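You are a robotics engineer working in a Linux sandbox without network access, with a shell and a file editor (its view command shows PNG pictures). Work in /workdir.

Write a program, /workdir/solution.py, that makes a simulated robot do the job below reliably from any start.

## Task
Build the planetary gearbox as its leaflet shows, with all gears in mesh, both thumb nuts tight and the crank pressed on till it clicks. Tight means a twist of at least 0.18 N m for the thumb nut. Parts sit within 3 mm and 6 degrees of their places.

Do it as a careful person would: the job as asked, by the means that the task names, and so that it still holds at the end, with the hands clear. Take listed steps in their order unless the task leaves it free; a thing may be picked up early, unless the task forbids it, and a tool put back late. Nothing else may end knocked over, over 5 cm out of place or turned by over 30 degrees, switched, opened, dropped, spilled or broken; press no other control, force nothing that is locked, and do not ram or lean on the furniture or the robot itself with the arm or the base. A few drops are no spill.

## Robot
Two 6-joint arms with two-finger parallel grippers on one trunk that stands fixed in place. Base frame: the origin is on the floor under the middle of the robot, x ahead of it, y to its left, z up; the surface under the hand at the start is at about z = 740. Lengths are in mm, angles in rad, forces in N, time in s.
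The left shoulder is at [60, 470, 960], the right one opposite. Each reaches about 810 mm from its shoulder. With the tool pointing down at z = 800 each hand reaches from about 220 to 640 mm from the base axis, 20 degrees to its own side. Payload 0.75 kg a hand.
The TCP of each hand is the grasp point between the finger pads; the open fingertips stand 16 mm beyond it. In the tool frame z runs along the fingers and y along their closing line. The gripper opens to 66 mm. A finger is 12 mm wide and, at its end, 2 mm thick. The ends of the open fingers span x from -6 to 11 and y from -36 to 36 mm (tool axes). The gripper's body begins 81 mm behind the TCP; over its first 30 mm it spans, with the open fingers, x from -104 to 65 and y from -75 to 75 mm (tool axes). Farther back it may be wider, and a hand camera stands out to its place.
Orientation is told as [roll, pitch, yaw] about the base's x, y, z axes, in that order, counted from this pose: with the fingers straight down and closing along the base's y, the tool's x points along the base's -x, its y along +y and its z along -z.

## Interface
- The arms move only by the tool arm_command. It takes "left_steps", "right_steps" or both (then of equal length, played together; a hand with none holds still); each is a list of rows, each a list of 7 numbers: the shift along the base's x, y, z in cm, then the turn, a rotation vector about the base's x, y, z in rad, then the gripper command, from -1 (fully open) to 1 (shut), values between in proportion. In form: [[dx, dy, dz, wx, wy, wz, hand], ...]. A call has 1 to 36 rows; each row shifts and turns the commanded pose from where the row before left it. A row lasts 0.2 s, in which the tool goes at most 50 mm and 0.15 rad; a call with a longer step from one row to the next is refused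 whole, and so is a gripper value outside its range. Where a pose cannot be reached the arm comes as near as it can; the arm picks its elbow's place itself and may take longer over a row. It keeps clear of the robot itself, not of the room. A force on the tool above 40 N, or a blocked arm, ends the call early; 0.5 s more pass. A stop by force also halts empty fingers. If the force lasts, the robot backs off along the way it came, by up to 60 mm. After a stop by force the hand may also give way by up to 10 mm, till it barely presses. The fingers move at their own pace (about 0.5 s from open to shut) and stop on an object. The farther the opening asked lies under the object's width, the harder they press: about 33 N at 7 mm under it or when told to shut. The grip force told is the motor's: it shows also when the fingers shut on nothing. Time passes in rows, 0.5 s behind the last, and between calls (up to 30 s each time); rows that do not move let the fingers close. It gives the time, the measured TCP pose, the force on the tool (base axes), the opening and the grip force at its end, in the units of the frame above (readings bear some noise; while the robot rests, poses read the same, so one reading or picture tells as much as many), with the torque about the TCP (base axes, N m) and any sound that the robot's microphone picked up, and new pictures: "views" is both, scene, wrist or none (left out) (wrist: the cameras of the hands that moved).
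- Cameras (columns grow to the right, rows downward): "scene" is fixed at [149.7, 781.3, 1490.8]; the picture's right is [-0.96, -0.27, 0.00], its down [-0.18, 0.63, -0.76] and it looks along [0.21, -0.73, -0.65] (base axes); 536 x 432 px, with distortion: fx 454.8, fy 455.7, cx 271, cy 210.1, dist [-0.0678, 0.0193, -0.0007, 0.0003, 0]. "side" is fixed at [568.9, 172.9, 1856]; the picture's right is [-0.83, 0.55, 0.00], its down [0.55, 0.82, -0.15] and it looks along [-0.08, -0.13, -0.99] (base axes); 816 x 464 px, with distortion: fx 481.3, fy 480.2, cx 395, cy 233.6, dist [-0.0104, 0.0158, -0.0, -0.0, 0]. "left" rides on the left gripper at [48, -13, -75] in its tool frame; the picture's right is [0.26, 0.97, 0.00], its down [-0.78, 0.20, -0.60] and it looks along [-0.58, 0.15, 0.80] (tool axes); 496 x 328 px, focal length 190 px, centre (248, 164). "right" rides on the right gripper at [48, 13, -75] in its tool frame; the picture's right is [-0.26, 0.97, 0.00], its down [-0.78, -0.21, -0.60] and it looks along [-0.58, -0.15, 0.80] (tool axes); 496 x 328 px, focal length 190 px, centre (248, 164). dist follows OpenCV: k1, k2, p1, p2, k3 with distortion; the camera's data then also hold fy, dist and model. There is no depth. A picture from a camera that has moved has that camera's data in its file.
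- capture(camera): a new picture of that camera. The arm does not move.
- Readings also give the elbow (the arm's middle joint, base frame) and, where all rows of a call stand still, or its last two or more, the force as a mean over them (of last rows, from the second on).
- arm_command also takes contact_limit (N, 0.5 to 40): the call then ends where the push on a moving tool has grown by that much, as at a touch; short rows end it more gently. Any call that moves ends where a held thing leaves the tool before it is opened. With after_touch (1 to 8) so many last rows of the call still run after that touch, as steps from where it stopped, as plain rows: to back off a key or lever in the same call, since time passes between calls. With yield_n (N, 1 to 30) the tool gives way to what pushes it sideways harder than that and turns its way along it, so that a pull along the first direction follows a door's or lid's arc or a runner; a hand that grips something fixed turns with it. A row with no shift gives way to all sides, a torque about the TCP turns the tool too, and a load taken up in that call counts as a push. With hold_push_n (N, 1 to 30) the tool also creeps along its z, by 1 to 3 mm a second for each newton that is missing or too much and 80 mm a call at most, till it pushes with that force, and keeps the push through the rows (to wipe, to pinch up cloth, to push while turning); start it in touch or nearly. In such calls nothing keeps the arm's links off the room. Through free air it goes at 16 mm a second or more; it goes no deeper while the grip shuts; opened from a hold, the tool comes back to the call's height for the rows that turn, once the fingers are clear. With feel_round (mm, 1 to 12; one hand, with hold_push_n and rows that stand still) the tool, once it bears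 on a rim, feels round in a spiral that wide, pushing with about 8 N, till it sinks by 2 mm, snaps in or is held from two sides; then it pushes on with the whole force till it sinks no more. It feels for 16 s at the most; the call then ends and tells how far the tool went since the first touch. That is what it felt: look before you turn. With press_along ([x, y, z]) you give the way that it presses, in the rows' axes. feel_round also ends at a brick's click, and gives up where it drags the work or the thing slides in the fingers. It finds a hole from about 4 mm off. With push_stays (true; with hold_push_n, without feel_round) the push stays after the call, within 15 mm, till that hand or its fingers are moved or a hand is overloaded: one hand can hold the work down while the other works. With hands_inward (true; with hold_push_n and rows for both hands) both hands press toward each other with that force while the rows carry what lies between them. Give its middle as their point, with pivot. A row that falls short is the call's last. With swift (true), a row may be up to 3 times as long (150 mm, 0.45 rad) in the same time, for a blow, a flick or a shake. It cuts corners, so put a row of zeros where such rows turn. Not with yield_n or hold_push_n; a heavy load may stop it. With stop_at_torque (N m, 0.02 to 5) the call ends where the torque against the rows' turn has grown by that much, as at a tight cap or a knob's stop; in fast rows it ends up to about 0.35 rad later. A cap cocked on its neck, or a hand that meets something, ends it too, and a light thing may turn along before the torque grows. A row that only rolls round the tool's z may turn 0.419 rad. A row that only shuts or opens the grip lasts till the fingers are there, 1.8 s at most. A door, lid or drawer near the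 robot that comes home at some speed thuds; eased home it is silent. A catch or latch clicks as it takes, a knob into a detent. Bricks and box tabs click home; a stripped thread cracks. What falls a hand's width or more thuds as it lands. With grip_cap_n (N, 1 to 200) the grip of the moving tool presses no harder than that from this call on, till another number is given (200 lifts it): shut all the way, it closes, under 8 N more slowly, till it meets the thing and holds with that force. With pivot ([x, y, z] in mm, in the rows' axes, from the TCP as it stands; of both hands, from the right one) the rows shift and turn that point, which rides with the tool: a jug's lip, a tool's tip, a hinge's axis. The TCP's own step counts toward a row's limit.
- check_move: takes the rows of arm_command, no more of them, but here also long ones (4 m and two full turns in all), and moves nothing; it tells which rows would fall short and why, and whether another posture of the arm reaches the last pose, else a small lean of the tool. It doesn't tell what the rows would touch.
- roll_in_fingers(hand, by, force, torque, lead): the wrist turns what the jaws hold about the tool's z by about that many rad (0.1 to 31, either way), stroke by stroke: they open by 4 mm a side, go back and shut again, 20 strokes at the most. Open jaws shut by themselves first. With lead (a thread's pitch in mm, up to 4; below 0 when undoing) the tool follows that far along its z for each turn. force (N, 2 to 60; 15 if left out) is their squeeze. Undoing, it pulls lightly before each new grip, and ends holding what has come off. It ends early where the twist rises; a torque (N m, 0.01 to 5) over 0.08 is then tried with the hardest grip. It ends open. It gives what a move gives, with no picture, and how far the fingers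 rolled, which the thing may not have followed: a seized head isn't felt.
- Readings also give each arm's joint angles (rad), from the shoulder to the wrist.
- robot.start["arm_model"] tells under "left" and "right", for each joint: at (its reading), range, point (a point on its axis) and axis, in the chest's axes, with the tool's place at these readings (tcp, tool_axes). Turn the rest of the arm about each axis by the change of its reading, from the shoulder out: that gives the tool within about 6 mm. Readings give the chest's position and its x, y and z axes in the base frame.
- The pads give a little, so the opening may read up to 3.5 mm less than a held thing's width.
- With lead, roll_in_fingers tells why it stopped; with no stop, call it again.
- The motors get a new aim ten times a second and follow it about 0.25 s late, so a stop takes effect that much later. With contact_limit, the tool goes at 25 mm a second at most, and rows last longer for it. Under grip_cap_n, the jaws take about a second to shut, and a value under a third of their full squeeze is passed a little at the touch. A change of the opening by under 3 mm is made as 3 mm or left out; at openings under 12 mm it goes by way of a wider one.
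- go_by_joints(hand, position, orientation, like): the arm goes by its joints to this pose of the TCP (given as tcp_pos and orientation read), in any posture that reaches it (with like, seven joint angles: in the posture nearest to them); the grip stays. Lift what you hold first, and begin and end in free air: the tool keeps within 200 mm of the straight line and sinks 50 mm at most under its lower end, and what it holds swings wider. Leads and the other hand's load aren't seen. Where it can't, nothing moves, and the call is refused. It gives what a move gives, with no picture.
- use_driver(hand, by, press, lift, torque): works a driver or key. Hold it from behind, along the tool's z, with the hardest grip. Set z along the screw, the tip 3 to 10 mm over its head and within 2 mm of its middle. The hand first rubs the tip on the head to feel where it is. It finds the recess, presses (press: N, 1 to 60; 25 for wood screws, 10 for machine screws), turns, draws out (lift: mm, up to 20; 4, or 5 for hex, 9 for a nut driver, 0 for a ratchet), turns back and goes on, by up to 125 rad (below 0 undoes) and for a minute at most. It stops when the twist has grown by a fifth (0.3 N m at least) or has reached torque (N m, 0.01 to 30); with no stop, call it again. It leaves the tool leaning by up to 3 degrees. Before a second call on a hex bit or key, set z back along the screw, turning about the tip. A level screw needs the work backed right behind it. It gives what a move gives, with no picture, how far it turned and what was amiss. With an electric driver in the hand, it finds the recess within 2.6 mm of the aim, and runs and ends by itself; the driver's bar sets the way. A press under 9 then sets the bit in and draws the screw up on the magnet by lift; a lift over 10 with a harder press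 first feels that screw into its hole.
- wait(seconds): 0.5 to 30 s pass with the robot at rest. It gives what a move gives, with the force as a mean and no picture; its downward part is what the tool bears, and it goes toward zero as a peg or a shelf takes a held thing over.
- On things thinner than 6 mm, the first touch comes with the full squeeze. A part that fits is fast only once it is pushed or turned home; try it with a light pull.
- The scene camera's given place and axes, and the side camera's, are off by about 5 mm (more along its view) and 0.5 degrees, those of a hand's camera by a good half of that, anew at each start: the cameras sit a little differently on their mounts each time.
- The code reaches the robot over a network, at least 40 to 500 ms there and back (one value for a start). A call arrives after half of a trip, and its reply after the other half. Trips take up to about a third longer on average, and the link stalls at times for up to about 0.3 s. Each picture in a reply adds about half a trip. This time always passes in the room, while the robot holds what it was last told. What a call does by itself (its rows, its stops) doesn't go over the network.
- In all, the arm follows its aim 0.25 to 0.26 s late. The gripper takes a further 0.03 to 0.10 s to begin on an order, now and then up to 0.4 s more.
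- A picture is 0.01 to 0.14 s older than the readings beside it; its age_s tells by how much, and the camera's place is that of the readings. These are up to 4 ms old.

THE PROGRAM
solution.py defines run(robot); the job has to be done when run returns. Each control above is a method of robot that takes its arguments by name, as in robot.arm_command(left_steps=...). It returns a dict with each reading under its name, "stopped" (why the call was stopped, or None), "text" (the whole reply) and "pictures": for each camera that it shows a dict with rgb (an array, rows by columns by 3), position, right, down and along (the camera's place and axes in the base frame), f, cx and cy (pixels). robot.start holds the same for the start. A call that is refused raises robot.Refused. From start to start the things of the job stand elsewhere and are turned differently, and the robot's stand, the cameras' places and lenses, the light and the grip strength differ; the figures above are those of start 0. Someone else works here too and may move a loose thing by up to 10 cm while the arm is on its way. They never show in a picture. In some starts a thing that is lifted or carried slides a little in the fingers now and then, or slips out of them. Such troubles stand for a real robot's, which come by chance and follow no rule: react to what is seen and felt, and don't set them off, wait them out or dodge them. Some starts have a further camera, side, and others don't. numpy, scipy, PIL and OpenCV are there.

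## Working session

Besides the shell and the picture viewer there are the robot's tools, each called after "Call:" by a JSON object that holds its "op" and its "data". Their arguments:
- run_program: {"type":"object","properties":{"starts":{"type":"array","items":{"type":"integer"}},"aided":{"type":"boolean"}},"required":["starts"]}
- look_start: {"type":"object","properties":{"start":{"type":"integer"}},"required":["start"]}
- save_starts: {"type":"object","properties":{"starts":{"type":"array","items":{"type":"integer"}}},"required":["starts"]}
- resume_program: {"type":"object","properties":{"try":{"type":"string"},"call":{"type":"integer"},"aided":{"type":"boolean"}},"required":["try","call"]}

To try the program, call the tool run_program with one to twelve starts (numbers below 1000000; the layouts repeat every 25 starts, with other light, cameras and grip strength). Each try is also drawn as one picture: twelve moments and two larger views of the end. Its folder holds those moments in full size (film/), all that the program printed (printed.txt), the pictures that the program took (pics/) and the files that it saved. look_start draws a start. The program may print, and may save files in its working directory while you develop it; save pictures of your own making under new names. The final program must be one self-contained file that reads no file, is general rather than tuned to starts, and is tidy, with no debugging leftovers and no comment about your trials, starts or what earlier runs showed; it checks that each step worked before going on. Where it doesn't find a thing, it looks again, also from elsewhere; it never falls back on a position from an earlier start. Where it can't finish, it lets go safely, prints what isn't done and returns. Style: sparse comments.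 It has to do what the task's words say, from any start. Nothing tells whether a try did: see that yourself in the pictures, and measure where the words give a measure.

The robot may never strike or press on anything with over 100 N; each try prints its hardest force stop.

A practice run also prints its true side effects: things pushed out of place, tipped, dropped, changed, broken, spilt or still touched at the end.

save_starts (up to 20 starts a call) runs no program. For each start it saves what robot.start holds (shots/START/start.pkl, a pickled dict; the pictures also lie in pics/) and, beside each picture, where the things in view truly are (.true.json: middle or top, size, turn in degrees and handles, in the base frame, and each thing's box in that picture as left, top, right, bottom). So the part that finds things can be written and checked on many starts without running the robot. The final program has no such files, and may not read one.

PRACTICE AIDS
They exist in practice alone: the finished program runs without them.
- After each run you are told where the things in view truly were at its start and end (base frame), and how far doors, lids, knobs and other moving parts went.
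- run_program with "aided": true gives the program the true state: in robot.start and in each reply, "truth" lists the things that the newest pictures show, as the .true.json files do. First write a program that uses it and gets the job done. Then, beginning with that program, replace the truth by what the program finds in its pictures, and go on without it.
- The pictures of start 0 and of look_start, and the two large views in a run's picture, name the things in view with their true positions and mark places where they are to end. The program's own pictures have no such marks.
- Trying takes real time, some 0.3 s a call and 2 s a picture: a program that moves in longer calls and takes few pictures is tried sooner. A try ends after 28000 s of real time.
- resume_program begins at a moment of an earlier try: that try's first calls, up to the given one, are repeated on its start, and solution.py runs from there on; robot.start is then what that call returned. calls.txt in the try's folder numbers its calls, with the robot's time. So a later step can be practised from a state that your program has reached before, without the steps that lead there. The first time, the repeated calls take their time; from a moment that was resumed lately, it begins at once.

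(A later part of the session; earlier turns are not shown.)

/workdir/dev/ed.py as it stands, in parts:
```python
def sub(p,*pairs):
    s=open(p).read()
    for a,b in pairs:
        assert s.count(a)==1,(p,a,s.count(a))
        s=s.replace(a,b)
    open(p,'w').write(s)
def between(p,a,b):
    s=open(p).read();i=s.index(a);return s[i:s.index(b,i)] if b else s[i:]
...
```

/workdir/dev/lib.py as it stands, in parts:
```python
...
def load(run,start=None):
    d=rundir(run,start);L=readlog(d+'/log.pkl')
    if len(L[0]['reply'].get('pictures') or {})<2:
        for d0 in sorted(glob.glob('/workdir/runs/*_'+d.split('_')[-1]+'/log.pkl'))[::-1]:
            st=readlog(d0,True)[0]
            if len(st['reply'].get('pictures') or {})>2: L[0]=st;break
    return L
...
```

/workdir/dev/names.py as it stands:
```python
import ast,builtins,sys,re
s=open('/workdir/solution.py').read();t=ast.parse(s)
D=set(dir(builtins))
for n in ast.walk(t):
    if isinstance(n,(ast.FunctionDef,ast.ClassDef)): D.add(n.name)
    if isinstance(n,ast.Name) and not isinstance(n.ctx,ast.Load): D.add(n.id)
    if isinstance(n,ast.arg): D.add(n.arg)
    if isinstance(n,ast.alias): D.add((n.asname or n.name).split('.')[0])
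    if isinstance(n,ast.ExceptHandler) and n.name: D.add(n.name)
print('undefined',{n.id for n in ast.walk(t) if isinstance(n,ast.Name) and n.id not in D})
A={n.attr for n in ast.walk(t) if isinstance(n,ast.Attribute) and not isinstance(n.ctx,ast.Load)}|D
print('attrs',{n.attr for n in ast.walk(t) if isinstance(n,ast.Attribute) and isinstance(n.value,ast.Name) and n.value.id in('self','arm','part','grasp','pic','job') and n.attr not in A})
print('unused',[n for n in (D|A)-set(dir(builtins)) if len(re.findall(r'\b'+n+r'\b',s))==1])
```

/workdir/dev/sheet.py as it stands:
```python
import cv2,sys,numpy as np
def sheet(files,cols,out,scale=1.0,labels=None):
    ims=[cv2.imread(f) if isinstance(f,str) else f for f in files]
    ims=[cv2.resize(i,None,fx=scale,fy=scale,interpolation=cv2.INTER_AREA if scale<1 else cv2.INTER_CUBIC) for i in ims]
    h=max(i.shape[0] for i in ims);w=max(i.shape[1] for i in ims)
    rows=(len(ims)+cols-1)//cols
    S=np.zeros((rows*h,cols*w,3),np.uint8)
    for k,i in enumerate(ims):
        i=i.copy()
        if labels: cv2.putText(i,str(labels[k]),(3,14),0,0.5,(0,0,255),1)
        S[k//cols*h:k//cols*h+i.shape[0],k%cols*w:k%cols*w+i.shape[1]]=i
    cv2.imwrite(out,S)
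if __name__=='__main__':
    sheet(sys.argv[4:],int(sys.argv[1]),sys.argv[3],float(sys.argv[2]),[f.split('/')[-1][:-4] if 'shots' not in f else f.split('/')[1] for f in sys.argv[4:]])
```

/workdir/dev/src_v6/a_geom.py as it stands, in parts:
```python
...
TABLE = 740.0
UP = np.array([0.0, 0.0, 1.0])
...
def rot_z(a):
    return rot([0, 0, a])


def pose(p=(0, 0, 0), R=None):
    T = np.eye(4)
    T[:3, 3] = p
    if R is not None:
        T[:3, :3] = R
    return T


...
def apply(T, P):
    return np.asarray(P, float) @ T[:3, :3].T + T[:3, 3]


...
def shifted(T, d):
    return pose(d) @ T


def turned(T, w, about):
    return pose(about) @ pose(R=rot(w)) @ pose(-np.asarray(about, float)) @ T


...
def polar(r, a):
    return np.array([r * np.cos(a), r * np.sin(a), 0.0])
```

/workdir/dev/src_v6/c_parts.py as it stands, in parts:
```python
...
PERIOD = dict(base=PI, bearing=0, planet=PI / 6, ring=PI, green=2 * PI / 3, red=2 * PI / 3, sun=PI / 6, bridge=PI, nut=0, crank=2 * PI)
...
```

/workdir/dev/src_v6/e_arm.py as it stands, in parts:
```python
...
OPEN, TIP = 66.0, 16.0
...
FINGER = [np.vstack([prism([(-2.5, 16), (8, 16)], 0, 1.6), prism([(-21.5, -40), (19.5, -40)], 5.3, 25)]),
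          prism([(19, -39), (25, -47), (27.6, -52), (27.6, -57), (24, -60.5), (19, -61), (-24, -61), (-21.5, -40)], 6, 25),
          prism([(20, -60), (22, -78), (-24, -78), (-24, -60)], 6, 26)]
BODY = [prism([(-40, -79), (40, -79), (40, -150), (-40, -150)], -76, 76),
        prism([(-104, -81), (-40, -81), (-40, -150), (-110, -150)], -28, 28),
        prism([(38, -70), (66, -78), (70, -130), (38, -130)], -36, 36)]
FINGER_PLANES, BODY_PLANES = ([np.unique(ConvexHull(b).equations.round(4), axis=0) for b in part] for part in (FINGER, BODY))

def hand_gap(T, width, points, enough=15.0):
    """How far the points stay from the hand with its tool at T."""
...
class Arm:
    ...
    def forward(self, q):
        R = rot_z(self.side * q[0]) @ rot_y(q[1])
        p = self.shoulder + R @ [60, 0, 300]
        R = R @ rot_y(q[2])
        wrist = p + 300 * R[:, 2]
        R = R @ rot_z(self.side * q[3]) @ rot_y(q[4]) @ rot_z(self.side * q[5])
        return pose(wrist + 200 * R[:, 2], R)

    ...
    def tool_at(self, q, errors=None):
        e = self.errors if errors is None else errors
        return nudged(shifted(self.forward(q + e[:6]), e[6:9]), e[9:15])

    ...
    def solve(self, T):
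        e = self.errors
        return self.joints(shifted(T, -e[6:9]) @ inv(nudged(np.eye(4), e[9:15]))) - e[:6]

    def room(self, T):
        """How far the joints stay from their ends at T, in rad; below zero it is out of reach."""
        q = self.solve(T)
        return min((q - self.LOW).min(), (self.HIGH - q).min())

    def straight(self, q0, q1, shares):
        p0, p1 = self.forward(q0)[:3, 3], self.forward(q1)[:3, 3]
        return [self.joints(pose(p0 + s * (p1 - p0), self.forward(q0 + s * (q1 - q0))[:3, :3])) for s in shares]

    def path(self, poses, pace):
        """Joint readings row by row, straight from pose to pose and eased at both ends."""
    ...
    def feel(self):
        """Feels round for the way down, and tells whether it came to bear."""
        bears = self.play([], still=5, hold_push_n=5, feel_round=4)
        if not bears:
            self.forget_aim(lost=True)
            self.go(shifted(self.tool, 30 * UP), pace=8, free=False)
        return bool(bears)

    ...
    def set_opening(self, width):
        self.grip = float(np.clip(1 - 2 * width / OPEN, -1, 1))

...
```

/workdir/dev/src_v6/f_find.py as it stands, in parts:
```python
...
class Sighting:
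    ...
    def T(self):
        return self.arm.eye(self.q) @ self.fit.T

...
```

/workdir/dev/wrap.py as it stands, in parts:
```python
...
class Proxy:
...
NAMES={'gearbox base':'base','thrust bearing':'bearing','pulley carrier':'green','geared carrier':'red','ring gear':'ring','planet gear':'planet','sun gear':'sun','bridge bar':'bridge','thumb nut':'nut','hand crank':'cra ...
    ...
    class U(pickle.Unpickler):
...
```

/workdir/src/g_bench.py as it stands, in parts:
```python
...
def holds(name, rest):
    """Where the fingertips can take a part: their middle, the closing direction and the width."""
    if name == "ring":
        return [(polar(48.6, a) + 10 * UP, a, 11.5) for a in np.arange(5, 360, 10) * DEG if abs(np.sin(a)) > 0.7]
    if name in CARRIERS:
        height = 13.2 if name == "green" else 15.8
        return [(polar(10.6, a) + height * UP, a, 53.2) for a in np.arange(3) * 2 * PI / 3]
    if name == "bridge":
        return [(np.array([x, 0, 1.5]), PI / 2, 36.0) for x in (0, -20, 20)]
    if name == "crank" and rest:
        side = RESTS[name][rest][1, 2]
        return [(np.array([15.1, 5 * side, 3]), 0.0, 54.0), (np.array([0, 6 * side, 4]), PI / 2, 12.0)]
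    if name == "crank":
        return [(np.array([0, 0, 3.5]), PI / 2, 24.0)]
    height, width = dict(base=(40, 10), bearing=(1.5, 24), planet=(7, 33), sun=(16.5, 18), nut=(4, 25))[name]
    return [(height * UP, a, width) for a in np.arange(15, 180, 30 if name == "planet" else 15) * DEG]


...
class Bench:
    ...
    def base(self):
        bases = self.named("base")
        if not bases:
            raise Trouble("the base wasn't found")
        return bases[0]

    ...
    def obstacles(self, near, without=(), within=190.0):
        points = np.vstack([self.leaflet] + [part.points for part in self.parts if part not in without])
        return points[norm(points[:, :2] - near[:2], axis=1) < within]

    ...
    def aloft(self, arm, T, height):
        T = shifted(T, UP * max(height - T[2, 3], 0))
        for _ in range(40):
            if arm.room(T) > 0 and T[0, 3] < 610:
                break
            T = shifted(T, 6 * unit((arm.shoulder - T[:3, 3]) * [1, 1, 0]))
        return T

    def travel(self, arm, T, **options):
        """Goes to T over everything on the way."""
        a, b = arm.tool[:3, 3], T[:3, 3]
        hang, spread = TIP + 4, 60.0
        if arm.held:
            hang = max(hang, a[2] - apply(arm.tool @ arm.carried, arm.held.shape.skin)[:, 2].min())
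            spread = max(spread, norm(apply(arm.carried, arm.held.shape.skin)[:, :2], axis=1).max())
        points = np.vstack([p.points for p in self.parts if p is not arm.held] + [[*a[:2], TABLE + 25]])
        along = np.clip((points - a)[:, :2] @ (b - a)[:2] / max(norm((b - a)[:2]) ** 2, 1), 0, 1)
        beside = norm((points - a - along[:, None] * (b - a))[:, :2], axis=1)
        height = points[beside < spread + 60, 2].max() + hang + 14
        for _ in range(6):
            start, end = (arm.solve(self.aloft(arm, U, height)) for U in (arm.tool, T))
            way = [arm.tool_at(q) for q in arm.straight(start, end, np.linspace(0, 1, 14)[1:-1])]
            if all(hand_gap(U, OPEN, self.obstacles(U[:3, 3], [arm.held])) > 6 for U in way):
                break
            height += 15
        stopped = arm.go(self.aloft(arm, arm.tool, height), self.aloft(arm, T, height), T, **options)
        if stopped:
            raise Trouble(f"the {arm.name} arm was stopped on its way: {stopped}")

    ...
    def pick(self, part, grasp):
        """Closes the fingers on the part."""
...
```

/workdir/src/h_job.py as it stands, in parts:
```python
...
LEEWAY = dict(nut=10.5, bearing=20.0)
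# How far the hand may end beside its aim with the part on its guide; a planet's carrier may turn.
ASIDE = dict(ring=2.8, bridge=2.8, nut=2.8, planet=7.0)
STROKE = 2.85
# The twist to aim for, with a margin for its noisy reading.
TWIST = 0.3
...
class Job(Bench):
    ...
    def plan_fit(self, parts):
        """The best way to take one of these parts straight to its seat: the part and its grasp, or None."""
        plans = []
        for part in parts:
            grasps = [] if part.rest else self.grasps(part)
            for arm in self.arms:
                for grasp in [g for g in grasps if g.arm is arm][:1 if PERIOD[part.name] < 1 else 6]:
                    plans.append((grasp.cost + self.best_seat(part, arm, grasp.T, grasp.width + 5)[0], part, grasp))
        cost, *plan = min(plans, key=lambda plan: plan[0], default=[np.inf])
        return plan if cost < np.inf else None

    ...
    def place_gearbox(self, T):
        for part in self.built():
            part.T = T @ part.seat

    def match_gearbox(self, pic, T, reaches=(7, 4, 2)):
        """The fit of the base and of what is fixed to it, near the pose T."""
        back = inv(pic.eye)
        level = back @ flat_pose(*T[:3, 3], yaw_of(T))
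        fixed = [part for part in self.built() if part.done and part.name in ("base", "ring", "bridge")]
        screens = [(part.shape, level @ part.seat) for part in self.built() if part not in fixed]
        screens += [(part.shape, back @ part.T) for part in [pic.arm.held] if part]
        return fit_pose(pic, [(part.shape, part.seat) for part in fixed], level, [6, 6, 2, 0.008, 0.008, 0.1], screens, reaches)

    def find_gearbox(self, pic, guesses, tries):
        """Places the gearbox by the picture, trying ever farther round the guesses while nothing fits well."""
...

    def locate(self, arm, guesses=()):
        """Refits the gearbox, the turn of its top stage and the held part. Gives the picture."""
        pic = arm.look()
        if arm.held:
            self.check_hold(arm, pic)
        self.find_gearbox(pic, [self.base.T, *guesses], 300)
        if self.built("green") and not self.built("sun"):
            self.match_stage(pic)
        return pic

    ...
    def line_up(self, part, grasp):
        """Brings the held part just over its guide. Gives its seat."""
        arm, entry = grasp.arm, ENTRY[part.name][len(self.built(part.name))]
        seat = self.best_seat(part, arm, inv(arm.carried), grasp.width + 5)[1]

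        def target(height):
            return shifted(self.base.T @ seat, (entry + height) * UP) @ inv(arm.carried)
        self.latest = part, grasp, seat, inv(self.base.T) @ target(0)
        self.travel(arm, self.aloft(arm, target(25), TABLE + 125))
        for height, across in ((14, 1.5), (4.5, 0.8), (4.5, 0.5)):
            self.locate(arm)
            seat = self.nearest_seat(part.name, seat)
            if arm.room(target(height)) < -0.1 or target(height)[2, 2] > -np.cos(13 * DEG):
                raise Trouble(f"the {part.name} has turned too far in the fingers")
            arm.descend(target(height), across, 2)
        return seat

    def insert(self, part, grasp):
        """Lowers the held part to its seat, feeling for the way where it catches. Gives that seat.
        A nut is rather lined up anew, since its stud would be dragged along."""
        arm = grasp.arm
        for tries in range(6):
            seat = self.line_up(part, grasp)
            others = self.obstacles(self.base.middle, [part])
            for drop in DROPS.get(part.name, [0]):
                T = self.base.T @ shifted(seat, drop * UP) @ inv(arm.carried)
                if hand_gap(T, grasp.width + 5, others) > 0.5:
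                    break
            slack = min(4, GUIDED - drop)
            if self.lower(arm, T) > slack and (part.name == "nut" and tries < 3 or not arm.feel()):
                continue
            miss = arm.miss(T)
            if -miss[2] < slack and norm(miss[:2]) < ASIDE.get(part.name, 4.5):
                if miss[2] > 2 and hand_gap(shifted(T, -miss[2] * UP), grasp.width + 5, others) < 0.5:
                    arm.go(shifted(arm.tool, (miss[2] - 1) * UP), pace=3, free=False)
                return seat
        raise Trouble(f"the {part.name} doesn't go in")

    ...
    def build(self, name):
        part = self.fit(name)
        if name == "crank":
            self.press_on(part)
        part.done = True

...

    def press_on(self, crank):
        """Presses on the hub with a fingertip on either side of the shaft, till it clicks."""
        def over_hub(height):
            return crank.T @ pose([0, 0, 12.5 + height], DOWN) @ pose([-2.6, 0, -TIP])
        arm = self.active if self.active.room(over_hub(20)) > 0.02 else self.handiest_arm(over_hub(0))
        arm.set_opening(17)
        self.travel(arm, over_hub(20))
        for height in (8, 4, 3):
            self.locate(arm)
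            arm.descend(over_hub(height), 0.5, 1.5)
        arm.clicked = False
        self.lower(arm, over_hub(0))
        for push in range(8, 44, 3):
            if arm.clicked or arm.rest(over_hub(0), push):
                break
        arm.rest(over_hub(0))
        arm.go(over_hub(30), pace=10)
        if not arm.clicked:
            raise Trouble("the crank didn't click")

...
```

View /workdir/dev/v/a.png

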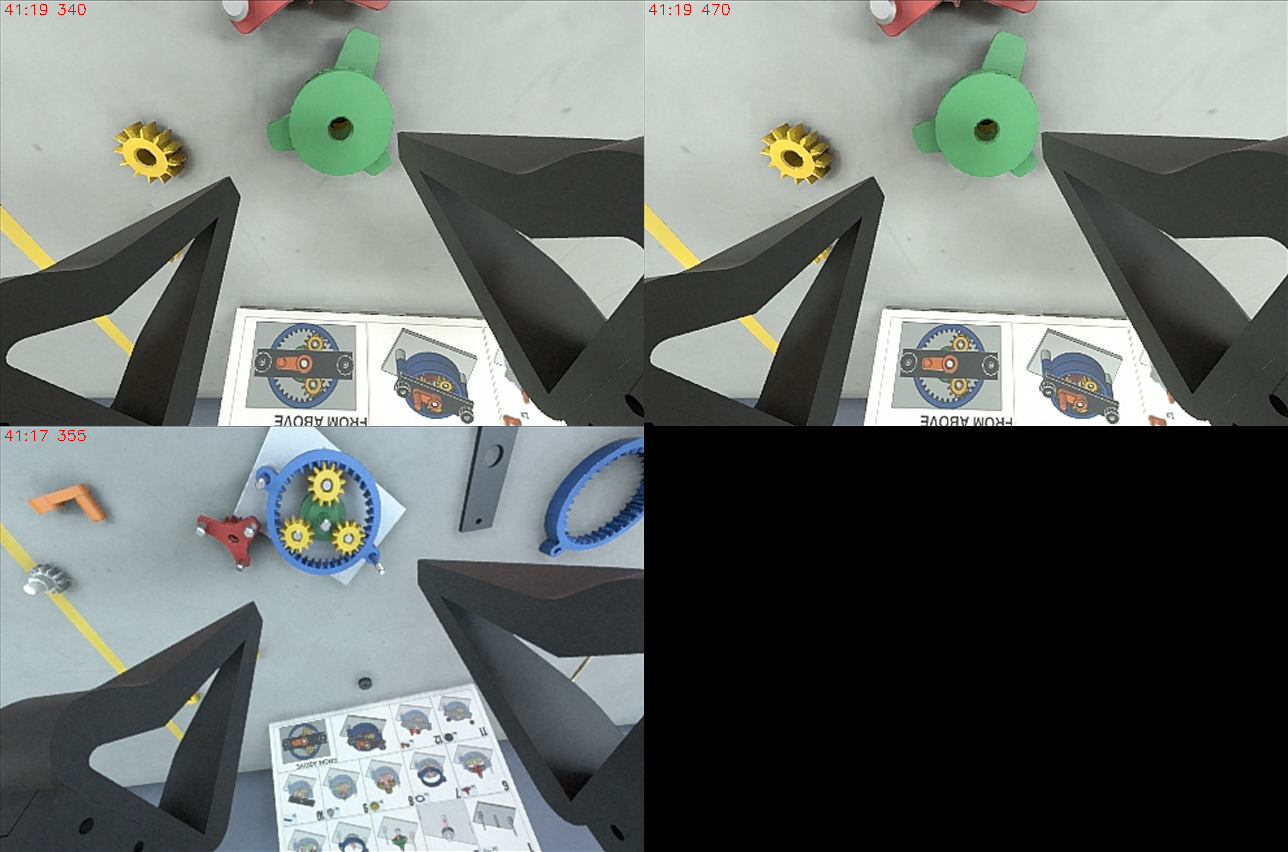

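```bash
cd /workdir; cat > dev/slips.py <<'E'
exec(open('/workdir/dev/lib.py').read())
np.set_printoptions(precision=0)
for d in sorted(sum((glob.glob(f'/workdir/runs/{a}_start*') for a in sys.argv[1:]),[])):
    if not os.path.exists(d+'/notes.txt'): continue
    txt=open(d+'/notes.txt').read()
    if 'left the tool' not in txt and 'slipped out' not in txt: continue
    f=open(d+'/log.pkl','rb');pick=None;wait=None;last=None;npick=0
    while True:
        try: e=pickle.load(f)
        except Exception: break
        if e['kind']=='note' and '] pick' in e['text']: pick=e['text'];npick+=1
        if e['kind']=='call' and e['name']=='arm_command':
            r=e['reply'];h='left' if 'left_steps' in e['args'] else 'right'
            if r['stopped'] and 'left the tool' in r['stopped']:
                print(d[-11:],e['n'],'t',r['t'],'pick#',npick,pick[:70],'|',r['stopped'][11:18],'at',np.array(r[h+'_tcp_pos']),'from',last,r.get('heard'));wait=pick.split()[2];seen=set()
            last=np.array(r[h+'_tcp_pos'])
        if wait and e['kind']=='call' and e['name']=='capture':
            L=[(t['centre'],t['tilt']) for t in e['reply'].get('truth') or [] if NAMES.get(t['name'])==wait]
            if L: print('      ->',L);wait=None
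E
python3 dev/slips.py '02?' '03?' '04?'; ls -d runs/0[234]*_start* | wc -l; grep -c "" /dev/null; for d in runs/03[25]_* runs/04[01]_*; do echo -n "${d:5} $(grep -c ' slid ' $d/notes.txt)  "; done
```

```text
/030_start3 110 t 187.4 pick# 3 [109] pick bearing right lean -44 at [661.7 -75.1 735.7] w 19.2 cost 5 | row 3 ( at [ 630. -107.  771.] from [662. -84. 758.] None
      -> [([623.0, -100.0, 744.0], 0)]
035_start10 101 t 184.7 pick# 3 [100] pick ring left lean 0 at [384.4 129.5 740.7] w 10.9 cost 3.1 | row 5 ( at [339. 113. 803.] from [338. 112. 766.] None
      -> [([575.0, 127.0, 750.0], 0), ([387.0, 131.0, 750.0], 0)]
035_start10 506 t 775.4 pick# 14 [505] pick ring left lean 0 at [570.6 129.4 740.3] w 10.9 cost 3.6 | row 9 ( at [477.  95. 872.] from [524. 119. 764.] None
      -> [([496.0, 125.0, 750.0], 0), ([353.0, -4.0, 781.0], 0)]
035_start12 512 t 830.5 pick# 11 [511] pick red left lean 0 at [369.3 362.6 739.3] w 52.6 cost 1.6 | row 10  at [376. 300. 880.] from [378. 367. 771.] None
      -> [([371.0, 370.0, 756.0], 0)]
035_start12 601 t 976.7 pick# 13 [600] pick ring left lean 0 at [443.8 247.  740.4] w 10.8 cost 3.0 | row 8 ( at [413. 200. 872.] from [415. 202. 765.] None
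      -> [([371.0, 3.0, 781.0], 0), ([388.0, 196.0, 756.0], 6)]
041_start15 405 t 933.8 pick# 12 [404] pick ring left lean 0 at [555.5 162.4 741.4] w 10.7 cost 3.4 | row 7 ( at [503. 153. 868.] from [506. 153. 764.] None
      -> [([484.0, 154.0, 750.0], 0), ([348.0, -9.0, 781.0], 0)]
041_start15 457 t 1048.1 pick# 13 [456] pick ring left lean 0 at [486.  154.9 740.4] w 10.7 cost 3.1 | row 9 ( at [482. 182. 871.] from [498. 199. 763.] None
      -> [([496.0, 210.0, 750.0], 0), ([348.0, -9.0, 781.0], 0)]
041_start17 353 t 684.0 pick# 12 [352] pick red right lean 0 at [ 309.5 -155.2  739.1] w 52.4 cost 1.5 | row 16  at [342.  -3. 865.] from [ 301. -160.  770.] None
      -> [([350.0, -104.0, 761.0], 21)]
041_start19 210 t 445.6 pick# 5 [209] pick green right lean 0 at [ 570.6 -153.9  740.3] w 52.0 cost 3. | row 6 ( at [ 559. -169.  872.] from [ 564. -165.  770.] None
      -> [([481.0, -150.0, 756.0], 180)]
48
0
032_start4 1  032_start5 0  032_start6 0  032_start7 1  032_start8 1  032_start9 1  035_start10 2  035_start11 1  035_start12 3  035_start13 0  035_start14 1  035_start22 2  035_start24 4  035_start6 2  040_start11 4  040_start13 1  040_start24 2  040_start6 1  041_start0 9  041_start15 1  041_start16 1  041_start17 1  041_start18 2  041_start19 0  041_start20 1  041_start21 0  
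```

```bash
cd /workdir; for d in runs/03[25]_* runs/04[01]_*; do awk -v d=${d:5} '/\] pick /{p=1;n++;c[$3]++;w=$0} /\] lower /{p=0} /\] slid /{if(p) print d, "#" n, $0} /left the tool/{if($2=="STOP") print d, "#" n, $1, "OUT", substr(w,1,24)}' $d/notes.txt; done | cut -c1-110; cat runs/03[25]_*/notes.txt runs/04[01]_*/notes.txt | grep "\] pick " | awk '{c[$3]++} END{for(k in c) printf "%s %d, ", k, c[k]}'; grep -h "finger_force" runs/041_start19/calls.txt | head -2; python3 - <<'E'
exec(open('/workdir/dev/lib.py').read())
for d in sorted(glob.glob('/workdir/runs/04[01]_*')+glob.glob('/workdir/runs/035_*')):
    f=open(d+'/log.pkl','rb');out={};r=None
    while True:
        try: e=pickle.load(f)
        except Exception: break
        if e['kind']=='call' and e['name']=='arm_command': r=e['reply']
        if e['kind']=='note' and '] pick' in e['text']:
            w=e['text'].split();out.setdefault(w[2],r[w[3]+'_finger_force'])
            if len(out)>5: break
    print(d[-11:],out)
E
```

```text
032_start4 #12 [423] slid ring [1.  0.3 1.5] [0.6 1.9 4. ]
032_start9 #3 [102] slid bearing [-1.4 -0.2 -3.6] [ 1.2 -0.3  0.2]
035_start10 #2 [82] slid crank [-0.2 -0.4 -0.8] [ 0.7  3.9 -1. ]
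035_start10 #3 [101] OUT [100] pick ring left lea
035_start10 #4 [154] slid ring [-2.7 -0.4  1.9] [ 1.1 -1.1 -3.6]
035_start10 #14 [506] OUT [505] pick ring left lea
035_start12 #7 [369] slid ring [-0.7  0.4 -0.5] [-0.4  0.2  2.3]
035_start12 #11 [512] OUT [511] pick red left lean
035_start12 #13 [601] OUT [600] pick ring left lea
035_start12 #14 [698] slid ring [-1.9  0.1 -6.1] [3.1 2.4 1.7]
035_start22 #13 [570] slid planet [-3.6 -0.4 -1.6] [ 0.  -1.   0.2]
035_start24 #9 [318] slid ring [-0.1  0.2 -0. ] [-0.5  0.8  2.1]
035_start6 #13 [449] slid ring [-0.  -0.1 -0.1] [ 0.4 -0.1 -2.3]
040_start11 #12 [333] slid ring [0.2 0.  0.3] [ 0.1 -0.2 -2.1]
040_start13 #15 [444] slid sun [ 3.1 -0.3 -1.7] [-0.5  3.7 -3.7]
040_start24 #7 [221] slid green [ 0.5 -0.   1.2] [ 0.  -8.2 -2.2]
040_start24 #14 [475] slid ring [-0.7  0.2  0.2] [-0.2  0.5  2.4]
040_start6 #11 [378] slid red [ 0.1 -0.9  1.7] [-0.1 -9.3 -2. ]
041_start0 #3 [97] slid bridge [0.5 0.1 6.3] [0.1 0.2 0.1]
041_start0 #4 [160] slid sun [-1.5 -0.7  4.1] [ -1.4   5.1 -11.4]
041_start0 #10 [441] slid ring [ 1.5 -0.1 -0.2] [ 0.2  0.2 -1.6]
041_start0 #15 [640] slid ring [ 0.3  0.2 -0.1] [-0.2  0.   1.6]
041_start15 #12 [405] OUT [404] pick ring left lea
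041_start15 #13 [457] OUT [456] pick ring left lea
041_start16 #12 [345] slid ring [1.  0.2 0.1] [0.2 0.2 1. ]
041_start17 #12 [353] OUT [352] pick red right lea
041_start17 #13 [407] slid red [ 2.1 -0.4  3.8] [-2.  -9.3  2.4]
041_start19 #5 [210] OUT [209] pick green right l
041_start20 #6 [190] slid ring [ 0.6 -0.1 -0.1] [ 0.7  0.  -2.1]
nut 46, base 25, red 33, ring 52, bearing 34, crank 44, sun 24, bridge 42, planet 183, green 36, 035_start10 {'bridge': 31.7, 'crank': 32.0, 'ring': 32.5, 'base': 31.8, 'bearing': 32.4, 'green': 32.2}
035_start11 {'crank': 32.9, 'bridge': 33.1, 'planet': 32.6, 'base': 33.0, 'bearing': 33.0, 'green': 33.0}
035_start12 {'bridge': 32.3, 'planet': 31.7, 'red': 32.0, 'base': 32.0, 'bearing': 32.4, 'green': 31.6}
035_start13 {'bridge': 30.9, 'base': 30.8, 'bearing': 30.8, 'green': 30.7}
035_start14 {'bridge': 33.1, 'red': 33.4, 'base': 33.0, 'bearing': 32.8, 'green': 33.1, 'ring': 33.0}
035_start22 {'bridge': 30.8, 'ring': 31.0, 'base': 31.0, 'bearing': 31.3, 'green': 31.2, 'planet': 31.0}
035_start24 {'bridge': 33.3, 'planet': 32.8, 'bearing': 33.0, 'base': 33.3, 'green': 32.5, 'ring': 32.7}
/035_start6 {'bridge': 32.4, 'planet': 33.0, 'base': 33.8, 'bearing': 33.0, 'green': 32.7, 'ring': 33.0}
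040_start11 {'crank': 33.5, 'bridge': 32.6, 'planet': 33.3, 'base': 33.1, 'bearing': 33.4, 'green': 32.6}
040_start13 {'bridge': 31.0, 'base': 31.1, 'bearing': 31.6, 'green': 31.4, 'ring': 30.8, 'planet': 30.8}
040_start24 {'bridge': 33.3, 'planet': 33.0, 'bearing': 32.9, 'base': 32.8, 'green': 32.6, 'ring': 32.6}
/040_start6 {'bridge': 33.1, 'planet': 33.3, 'base': 33.1, 'bearing': 33.2, 'green': 32.6, 'ring': 33.1}
/041_start0 {'planet': 33.0, 'red': 33.5, 'bridge': 33.2, 'sun': 32.8, 'base': 33.2, 'bearing': 33.1}
041_start15 {'crank': 32.6, 'bridge': 33.2, 'base': 33.4, 'bearing': 33.3, 'green': 32.5, 'ring': 33.5}
041_start16 {'bridge': 33.2, 'base': 33.4, 'bearing': 33.3, 'green': 33.3, 'ring': 33.2, 'planet': 33.3}
041_start17 {'red': 33.0, 'planet': 32.8, 'base': 33.1, 'bearing': 32.7, 'green': 32.4, 'ring': 33.0}
041_start18 {'planet': 30.4, 'base': 30.0, 'bearing': 29.8, 'green': 30.1, 'ring': 29.5, 'red': 30.3}
041_start19 {'bridge': 32.9, 'red': 33.1, 'base': 33.0, 'bearing': 32.7, 'green': 32.8}
041_start20 {'green': 33.2, 'bridge': 32.7, 'base': 33.2, 'bearing': 32.6, 'ring': 32.9}
041_start21 {'ring': 33.3, 'sun': 33.2, 'base': 32.8, 'bearing': 33.4, 'green': 33.2, 'planet': 32.5}
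```

```bash
cd /workdir; python3 - <<'E'
exec(open('dev/ed.py').read())
sub(E,
('''FINGER_PLANES, BODY_PLANES =''','''OUTLINE = np.vstack([(block + [0, OPEN / 2, 0]) * [1, side, 1] for block in FINGER for side in (-1, 1)]
                    + [np.linspace(a, b, 6) for block in BODY for a, b in itertools.combinations(block, 2)])
# The front and the top of the robot's deck, with the margin that the robot keeps from it.
DECK = np.array([161.0, 882.0])
FINGER_PLANES, BODY_PLANES ='''),
('''        """How far the joints stay from their ends at T, in rad; below zero it is out of reach."""
        q = self.solve(T)
        return min((q - self.LOW).min(), (self.HIGH - q).min())
''','''        """How far the joints stay from their ends at T, in rad, or the hand from the deck; below zero it is out of reach."""
        q = self.solve(T)
        return min((q - self.LOW).min(), (self.HIGH - q).min(), self.deck_gap(q) / 250 if T[0, 3] < 340 else np.inf)

    def deck_gap(self, q):
        return (apply(self.forward(q), OUTLINE)[:, ::2] - DECK).max(1).min() - 6

    def too_far(self, T):
        q = self.solve(T)
        return q[1] > self.HIGH[1] or q[2] < self.LOW[2] or q[4] > self.HIGH[4]
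'''))
sub(G,
("            if arm.room(T) > 0 and T[0, 3] < 610:","            if not arm.too_far(T) and T[0, 3] < 610:"),
('''            way = [arm.tool_at(q) for q in arm.straight(start, end, np.linspace(0, 1, 14)[1:-1])]
            if all(hand_gap(U, OPEN, self.obstacles(U[:3, 3], [arm.held])) > 6 for U in way):
''','''            way = [(q, arm.tool_at(q)) for q in arm.straight(start, end, np.linspace(0, 1, 14)[1:-1])]
            if all(arm.deck_gap(q) > 6 and hand_gap(U, OPEN, self.obstacles(U[:3, 3], [arm.held])) > 6 for q, U in way):
'''),
("polar(48.6, a) + 10 * UP","polar(48.6, a) + 5 * UP"))
sub(H,
("[:1 if PERIOD[part.name] < 1 else 6]","[:1 if PERIOD[part.name] < 1 else 12]"),
("    def match_gearbox(self, pic, T, reaches=(7, 4, 2)):","    def match_gearbox(self, pic, T, reaches=(7, 4, 2), turn=0.1):"),
("[6, 6, 2, 0.008, 0.008, 0.1], screens","[6, 6, 2, 0.008, 0.008, turn], screens"),
('''    def locate(self, arm, guesses=()):''','''    def locate(self, arm, guesses=(), keep_turn=False):'''),
('''        self.find_gearbox(pic, [self.base.T, *guesses], 300)
''','''        if keep_turn:
            self.place_gearbox(pic.eye @ self.match_gearbox(pic, self.base.T, (5, 3, 2), 0.001).T)
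        else:
            self.find_gearbox(pic, [self.base.T, *guesses], 300)
'''),
('''        """Brings the held part just over its guide. Gives its seat."""
''','''        """Brings the held part just over its guide. Gives its seat.
        The bridge hides the studs there, so it is first held across them to see how the base is turned."""
'''),
('''        self.travel(arm, self.aloft(arm, target(25), TABLE + 125))
        for height, across in ((14, 1.5), (4.5, 0.8), (4.5, 0.5)):
            self.locate(arm)
''','''        askew = -0.6 * np.sign(arm.side * arm.solve(target(25))[5]) if part.name == "bridge" else 0
        self.travel(arm, self.aloft(arm, target(25) @ pose(R=rot_z(askew)), TABLE + 125))
        for k, (height, across) in enumerate(((14, 1.5), (4.5, 0.8), (4.5, 0.5))):
            self.locate(arm, keep_turn=bool(k and askew))
'''),
('''        A nut is rather lined up anew, since its stud would be dragged along."""''','''        What goes on the studs is rather lined up anew, since it would drag the base along."""'''),
("for tries in range(6):\n            seat = self.line_up","for tries in range(8):\n            seat = self.line_up"),
('''(part.name == "nut" and tries < 3 or not arm.feel())''','''(part.name in ON_STUDS and tries < 4 or not arm.feel())'''),
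("ASIDE.get(part.name, 4.5)","(2.8 if part.name in ON_STUDS else 7 if part.name == \"planet\" else 4.5)"),
('''# How far the hand may end beside its aim with the part on its guide; a planet's carrier may turn.
ASIDE = dict(ring=2.8, bridge=2.8, nut=2.8, planet=7.0)
''','''# How far the hand may end beside its aim with the part on its guide; a planet's carrier may turn.
ASIDE = dict(ring=2.8, bridge=2.8, nut=2.8, planet=7.0)
ON_STUDS = ("ring", "bridge", "nut")
'''),
('(2.8 if part.name in ON_STUDS else 7 if part.name == "planet" else 4.5)','ASIDE.get(part.name, 4.5)'),
(between(H,"    def press_on(self, crank):","        arm.set_opening(17)"),'''    def press_on(self):
        """Presses on the crank's hub with a fingertip on either side of the shaft, till it clicks."""
        crank, grasp = self.latest[:2]
        arm = grasp.arm

        def over_hub(height):
            return shifted(crank.T @ grasp.T, (9 + height) * UP)
'''),
("            self.press_on(part)","            self.press_on()"))
E
dev/mk.sh; python3 dev/names.py; cat src/f_find.py; cat dev/dry.py
```

```text
1805 solution.py
undefined set()
attrs set()
unused ['run']


# ---------------------------------------------------------------- finding things

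AREA = np.array([[200.0, -700.0], [840.0, 620.0]])
GRID = 2.5
LEAFLET_HALF = 212.0


def top_view(pic, image, height, box):
    """The image laid on a level plane, with x down the rows, and where that is valid."""
    x, y = (np.arange(a, b, GRID) for a, b in box.T)
    P = np.dstack([*np.meshgrid(x, y, indexing="ij"), np.full((len(x), len(y)), TABLE + height)])
    eye = pic.eye
    Q = apply(inv(eye), P)
    uv = pic.project(Q)
    steep = eye[2, 3] - P[..., 2] > 0.5 * norm(Q, axis=2)
    valid = (steep & (Q[..., 2] > 20) & pic.inside(uv)) * (sample(pic.free, uv) > 0.9)
    return sample(image, uv), valid.astype(np.float32)


def correlate(image, kernel):
    return cv2.filter2D(image, -1, kernel.astype(np.float32), borderType=cv2.BORDER_CONSTANT)


def mean_under(image, valid, kernel, least):
    seen = correlate(valid, kernel)
    return np.where(seen > least * kernel.sum(), correlate(image * valid, kernel) / np.maximum(seen, 1e-3), np.nan)


def grid_round(radius, yaw):
    steps = np.arange(-int(radius / GRID), int(radius / GRID) + 1) * GRID
    return np.dstack([*np.meshgrid(steps, steps, indexing="ij"), np.zeros((len(steps),) * 2)]) @ rot_z(yaw)


@functools.lru_cache(None)
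def stencil(name, rest, yaw):
    """Masks of a part from above, and of the table round it."""
    shape = SHAPES[name]
    flat = grid_round(norm(np.maximum(-shape.low, shape.high)[:2]) + 22, yaw)
    inside = np.any([shape.holds(apply(inv(RESTS[name][rest]), flat + z * UP)) for z in range(2, 30, 2)], 0)
    away = cv2.distanceTransform((~inside).astype(np.uint8), cv2.DIST_L2, 3) * GRID
    return inside, (away > 7) & (away < 16)


def window(mask, pad):
    i, j = np.nonzero(mask)
    return np.s_[max(i.min() - pad, 0):i.max() + pad, max(j.min() - pad, 0):j.max() + pad]


def plate_scores(pic, box):
    """How well the picture's edges follow the base plate's outline, for each yaw."""
    grey, valid = top_view(pic, pic.rgb.mean(2), 5, box)
    valid = cv2.erode(valid, np.ones((3, 3)))
    if valid.any():
        part = window(valid, 15)
        dy, dx = cv2.split(slopes(cv2.GaussianBlur(grey[part], (0, 0), 0.7)))
        edge = ((dx + 1j * dy) ** 2 / (dx ** 2 + dy ** 2 + 0.012 ** 2)) * valid[part]
        for yaw in np.arange(0, PI, 7.5 * DEG):
            x, y, _ = np.abs(grid_round(100, yaw)).transpose(2, 0, 1)
            ends, sides = (np.abs(x - 78) < 5) & (y < 52), (np.abs(y - 55) < 5) & (x < 75)
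            along = correlate((edge * np.exp(-2j * yaw)).real.astype(np.float32), 1.0 * ends - sides)
            yield part, 0, yaw, 1.8 * along / (ends | sides).sum()


def stencil_scores(pic, name, box):
    """How well the picture's paint fills the part's outline with bare table round it."""
    layers = np.dstack([pic.paint(SHAPES[name].paint or "metal"), pic.paint("table")])
    layers, valid = top_view(pic, layers, min(0.6 * SHAPES[name].high[2], 14), box)
    solid = cv2.erode(layers[..., 0] * valid, np.ones((3, 3))) > 0.6
    if solid.sum() > 8:
        part = window(solid, len(stencil(name, 0, 0.0)[0]) // 2)
        paint, table = cv2.split(layers[part])
        yaws = np.arange(0, PERIOD[name], 12 * DEG) if PERIOD[name] > 1 else [0.0]
        for rest, yaw in itertools.product(range(len(RESTS[name])), yaws):
            inside, outside = stencil(name, rest, yaw)
            clutter = mean_under(paint + 0.6 * (1 - table), valid[part], outside, 0.35)
            yield part, rest, yaw, mean_under(paint, valid[part], inside, 0.55) - clutter


def candidates(pic, name, box):
    """Rough footings at which the picture may show such a part."""
    best = np.zeros((*np.ceil((box[1] - box[0]) / GRID).astype(int), 3))
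    for part, rest, yaw, score in plate_scores(pic, box) if name == "base" else stencil_scores(pic, name, box):
        better = score > best[part][..., 0]
        best[part][better] = np.c_[score[better], np.tile([rest, yaw], (better.sum(), 1))]
    clear = int(max(SHAPES[name].high[0], 22) / GRID)
    for _ in range(COUNT[name] + 2):
        i, j = np.unravel_index(best[..., 0].argmax(), best.shape[:2])
        score, rest, yaw = best[i, j]
        if score < 0.45:
            break
        yield flat_pose(*(box[0] + GRID * np.array([i, j])), yaw=yaw), int(rest), score
        best[max(i - clear, 0):i + clear + 1, max(j - clear, 0):j + clear + 1, 0] = 0


class Sighting:
    """A part on the table in one picture; the fit is that of its footing, a level frame."""

    def __init__(self, pic, name, rest, fit):
        self.arm, self.q, self.name, self.rest, self.fit = pic.arm, pic.q, name, rest, fit
        self.weight = max(fit.score - 0.3, 0) * fit.share * min(1.0, 250 / norm(fit.T[:3, 3]))

    @property
    def T(self):
        return self.arm.eye(self.q) @ self.fit.T

    @property
    def spot(self):
        """Where the line of sight meets the table."""
        eye, p = self.arm.eye(self.q)[:3, 3], self.T[:3, 3]
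        return (eye + (p - eye) * (eye[2] - TABLE) / (eye[2] - p[2]))[:2]


def sight(pic, name, footing, rest, doubt, reaches=(7, 4, 2), screens=()):
    """The best fit of a part near that footing; doubt is that of its height, in mm."""
    parts, back = [(SHAPES[name], RESTS[name][rest])], inv(pic.eye)
    spread = [20, 20, doubt, doubt * 0.006, doubt * 0.006, 0.3]
    starts = [flat_pose(0, 0, 0, a) for a in ((0, -0.17, 0.17) if PERIOD[name] == PI / 6 else (0,))]
    if name == "bearing":
        starts += [pose(polar(3, a)) for a in np.arange(4) * PI / 2]
    screens = [(shape, back @ T) for shape, T in screens]
    fits = [fit_pose(pic, parts, back @ footing @ start, spread, screens, reaches, back @ on_table(footing) @ start) for start in starts]
    return Sighting(pic, name, rest, max(fits, key=lambda fit: fit.score))


def detect(pic, names, doubt, near=None, within=320.0):
    centre = pic.eye[:2, 3] if near is None else near[:2]
    box = np.clip([centre - within, centre + within], *AREA)
    for name in names:
        for footing, rest, rough in candidates(pic, name, box):
            seen = sight(pic, name, footing, rest, doubt)
            seen.weight *= min(rough, 0.8) / 0.8
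            if seen.weight > 0.03:
                yield seen


def gather(sightings, gate):
    """Groups sightings by part, the best supported group first."""
    groups = []
    for seen in sorted(sightings, key=lambda s: -s.weight):
        spot = seen.spot
        for group, centre in groups:
            if group[0].name == seen.name and norm(spot - centre) < gate:
                group.append(seen)
                break
        else:
            groups.append(([seen], spot))
    return sorted((group for group, _ in groups), key=lambda group: -sum(s.weight for s in group))


def choose(groups, wanted):
    """The best groups, so many of each name, that don't stand in one another. Painted parts go first."""
    chosen = []
    for group in sorted(groups, key=lambda g: g[0].name in ("sun", "bearing")):
        name, T = group[0].name, group[0].T
        if sum(g[0].name == name for g in chosen) < wanted.get(name, 0) and not any(overlap(name, T, g[0].name, g[0].T) for g in chosen):
            chosen.append(group)
    return chosen


def overlap(name, T, other, U):
    def covers(name, T, point):
        p = apply(inv(T), point)[:2]
        return ((p > SHAPES[name].low[:2] - 8) & (p < SHAPES[name].high[:2] + 8)).all()
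    return covers(name, T, U[:3, 3]) or covers(other, U, T[:3, 3])


def calibrate(arms, groups, rounds=4):
    """Finds the arms' errors from groups of sightings of parts that stood still. Gives their footings."""
    m = len(Arm.DOUBT)
    places = np.array([[*g[0].spot, yaw_of(g[0].T)] for g in groups])
    for k in range(rounds):
        size = m * len(arms) + places.size
        H = np.diag(np.r_[np.tile(Arm.DOUBT, len(arms)), np.tile([100, 100, 1.0], len(groups))] ** -2.0)
        b = -H @ np.r_[np.concatenate([arm.errors for arm in arms]), np.zeros(places.size)]
        for i, group in enumerate(groups):
            for seen in (s for s in group if s.rest == group[0].rest):
                arm, T = seen.arm, seen.T
                twist = wrap(yaw_of(T) - places[i, 2], PERIOD[seen.name] or 1e-9)
                r = offset(flat_pose(*places[i, :2], yaw=yaw_of(T) - twist), T)
                J = np.zeros((6, size))
                first = m * arms.index(arm)
                for j, step in enumerate(np.diag(Arm.DOUBT * 1e-3)):
                    J[:, first + j] = offset(T, arm.eye(seen.q, arm.errors + step) @ seen.fit.T) / step[j]
                first = m * len(arms) + 3 * i
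                J[:3, first:first + 2], J[5, first + 2] = -T[:2, :3].T, -1
                local = np.r_[np.full(3, 0.6 + 0.004 * norm(seen.fit.T[:3, 3])), np.full(3, 0.4 * DEG)]
                W = np.linalg.inv(np.linalg.inv(seen.fit.info * 40 / seen.fit.count + 1e-6 * np.eye(6)) + np.diag(local ** 2))
                W /= 1 + (r @ W @ r) / (12 * 4 ** max(rounds - 2 - k, 0))
                H += J.T @ W @ J
                b -= J.T @ W @ r
        step = np.linalg.solve(H, b)
        for a, arm in enumerate(arms):
            arm.errors = arm.errors + step[m * a:m * a + m]
        places += step[m * len(arms):].reshape(-1, 3)
    return [flat_pose(x, y, yaw=yaw) for x, y, yaw in places]


def mosaic(pics, paint, box):
    views = [top_view(pic, pic.paint(paint), 0, box) for pic in pics]
    return sum(image * valid for image, valid in views) / np.maximum(sum(valid for _, valid in views), 1)


def find_edge(pics):
    """The x of the table's near edge."""
    box = np.array([[200.0, -260.0], [360.0, 260.0]])
    bare = np.percentile(mosaic(pics, "table", box), 60, axis=1)
    return box[0, 0] + GRID * np.flatnonzero(np.r_[True, bare < 0.5 * bare.max()])[-1]


def find_leaflet(pics):
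    """The middle of the leaflet's lower edge, with x pointing behind it, or None."""
    paper = mosaic(pics, "paper", AREA)[int(350 / GRID):]
    best = 0.25, None
    for yaw in np.arange(-40, 41, 2) * DEG:
        x, y, _ = grid_round(LEAFLET_HALF + 35, yaw).transpose(2, 0, 1)
        on = (x > 0) & (x < 22) & (np.abs(y) < LEAFLET_HALF)
        off = (x > -25) & (x < 10) & (np.abs(y) < LEAFLET_HALF + 25) & ~on
        score = correlate(paper, on / on.sum() - off / off.sum())
        i, j = np.unravel_index(score.argmax(), score.shape)
        if score[i, j] > best[0]:
            best = score[i, j], flat_pose(*(AREA[0] + [350, 0] + GRID * np.array([i, j])), yaw=yaw)
    return best[1]
exec(open('/workdir/dev/lib.py').read());exec(open('/workdir/dev/layouts.py').read())
st=pickle.load(open('/workdir/shots/0/start.pkl','rb'))
class Dry(Job):
    def pick(s,part,g):
        g.arm.held,g.arm.carried=part,inv(g.T);s.ev.append(f"{part.name[:2]}{g.arm.name[0].upper()}"+(f"{g.lean/DEG:.0f}" if g.lean else ''))
    def put(s,arm,T,o): arm.held.T=T;arm.held=None;s.ev[-1]='('+s.ev[-1]+')'
    def inspect(s,*a): return True
    def move_base(s,g,goal): s.base.T=goal;s.ev.append(f"[base{g.arm.name[0]}{g.lean/DEG:.0f} {yaw_of(goal)/DEG:.0f}]")
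    def fit(s,name,count=0):
        part,g=s.fetch(name);c,seat=s.best_seat(part,g.arm,g.T,g.width+5)
        part.seat,part.T=seat,s.base.T@seat;g.arm.held=None
        if c+g.cost>8: T=part.T@g.T;s.ev[-1]+=f'!{g.cost:.0f}+{c:.0f}(room{min(g.arm.room(T),g.arm.room(shifted(T,45*UP))):.2f})'
def crank_true(s):
    for s2 in (s,s+25):
        for f in glob.glob(f'/workdir/shots/{s2}/pics/*.true.json'):
            for t in json.load(open(f))['things']:
                if t['name']=='hand crank': return t
if __name__=='__main__':
  for k in map(int,sys.argv[1:]):
    B=Dry(Fake(st));B.ev=[];t0=time.time()
    for n,T in layout(k):
        if n=='crank':
            t=crank_true(k);F=flat_pose(*t['centre'][:2],yaw=t['yaw']*DEG)
            B.parts.append(Part(n,F@pose([-15,10,0]),2))
        else: B.parts.append(Part(n,T))
    rng=np.random.default_rng(k)
    for n in ('crank','nut'):
      while len(B.named(n))<COUNT[n]:
        F=flat_pose(rng.uniform(290,640),rng.uniform(-300,300),yaw=rng.uniform(0,6.3));p=Part(n,F,2*(n=='crank'))
        if min(norm(q.points[::3,None,:2]-p.points[None,::9,:2],axis=2).min() for q in B.parts)>25 and not any(overlap(q.name,q.T,n,F) for q in B.parts): B.parts.append(p)
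    B.leaflet=apply(flat_pose(735,0),[[0.55*z-3,y,z] for y in np.arange(-220,221,8) for z in np.arange(0,270,12)])
    P=np.vstack([p.points for p in B.parts]);B.put_area=np.array([[float(os.environ.get('EDGE',245)),P[:,1].min()-10],[640,P[:,1].max()+10]])
    try:
        B.bring_base()
        for n in ORDER:
            if B.loose(n): B.fit(n)
            else: B.ev.append('-'+n)
    except (Trouble,IndexError) as e: B.ev.append('FAIL '+str(e))
    print(k,len(B.parts),f'{time.time()-t0:.0f}s',' '.join(B.ev),flush=True)
```

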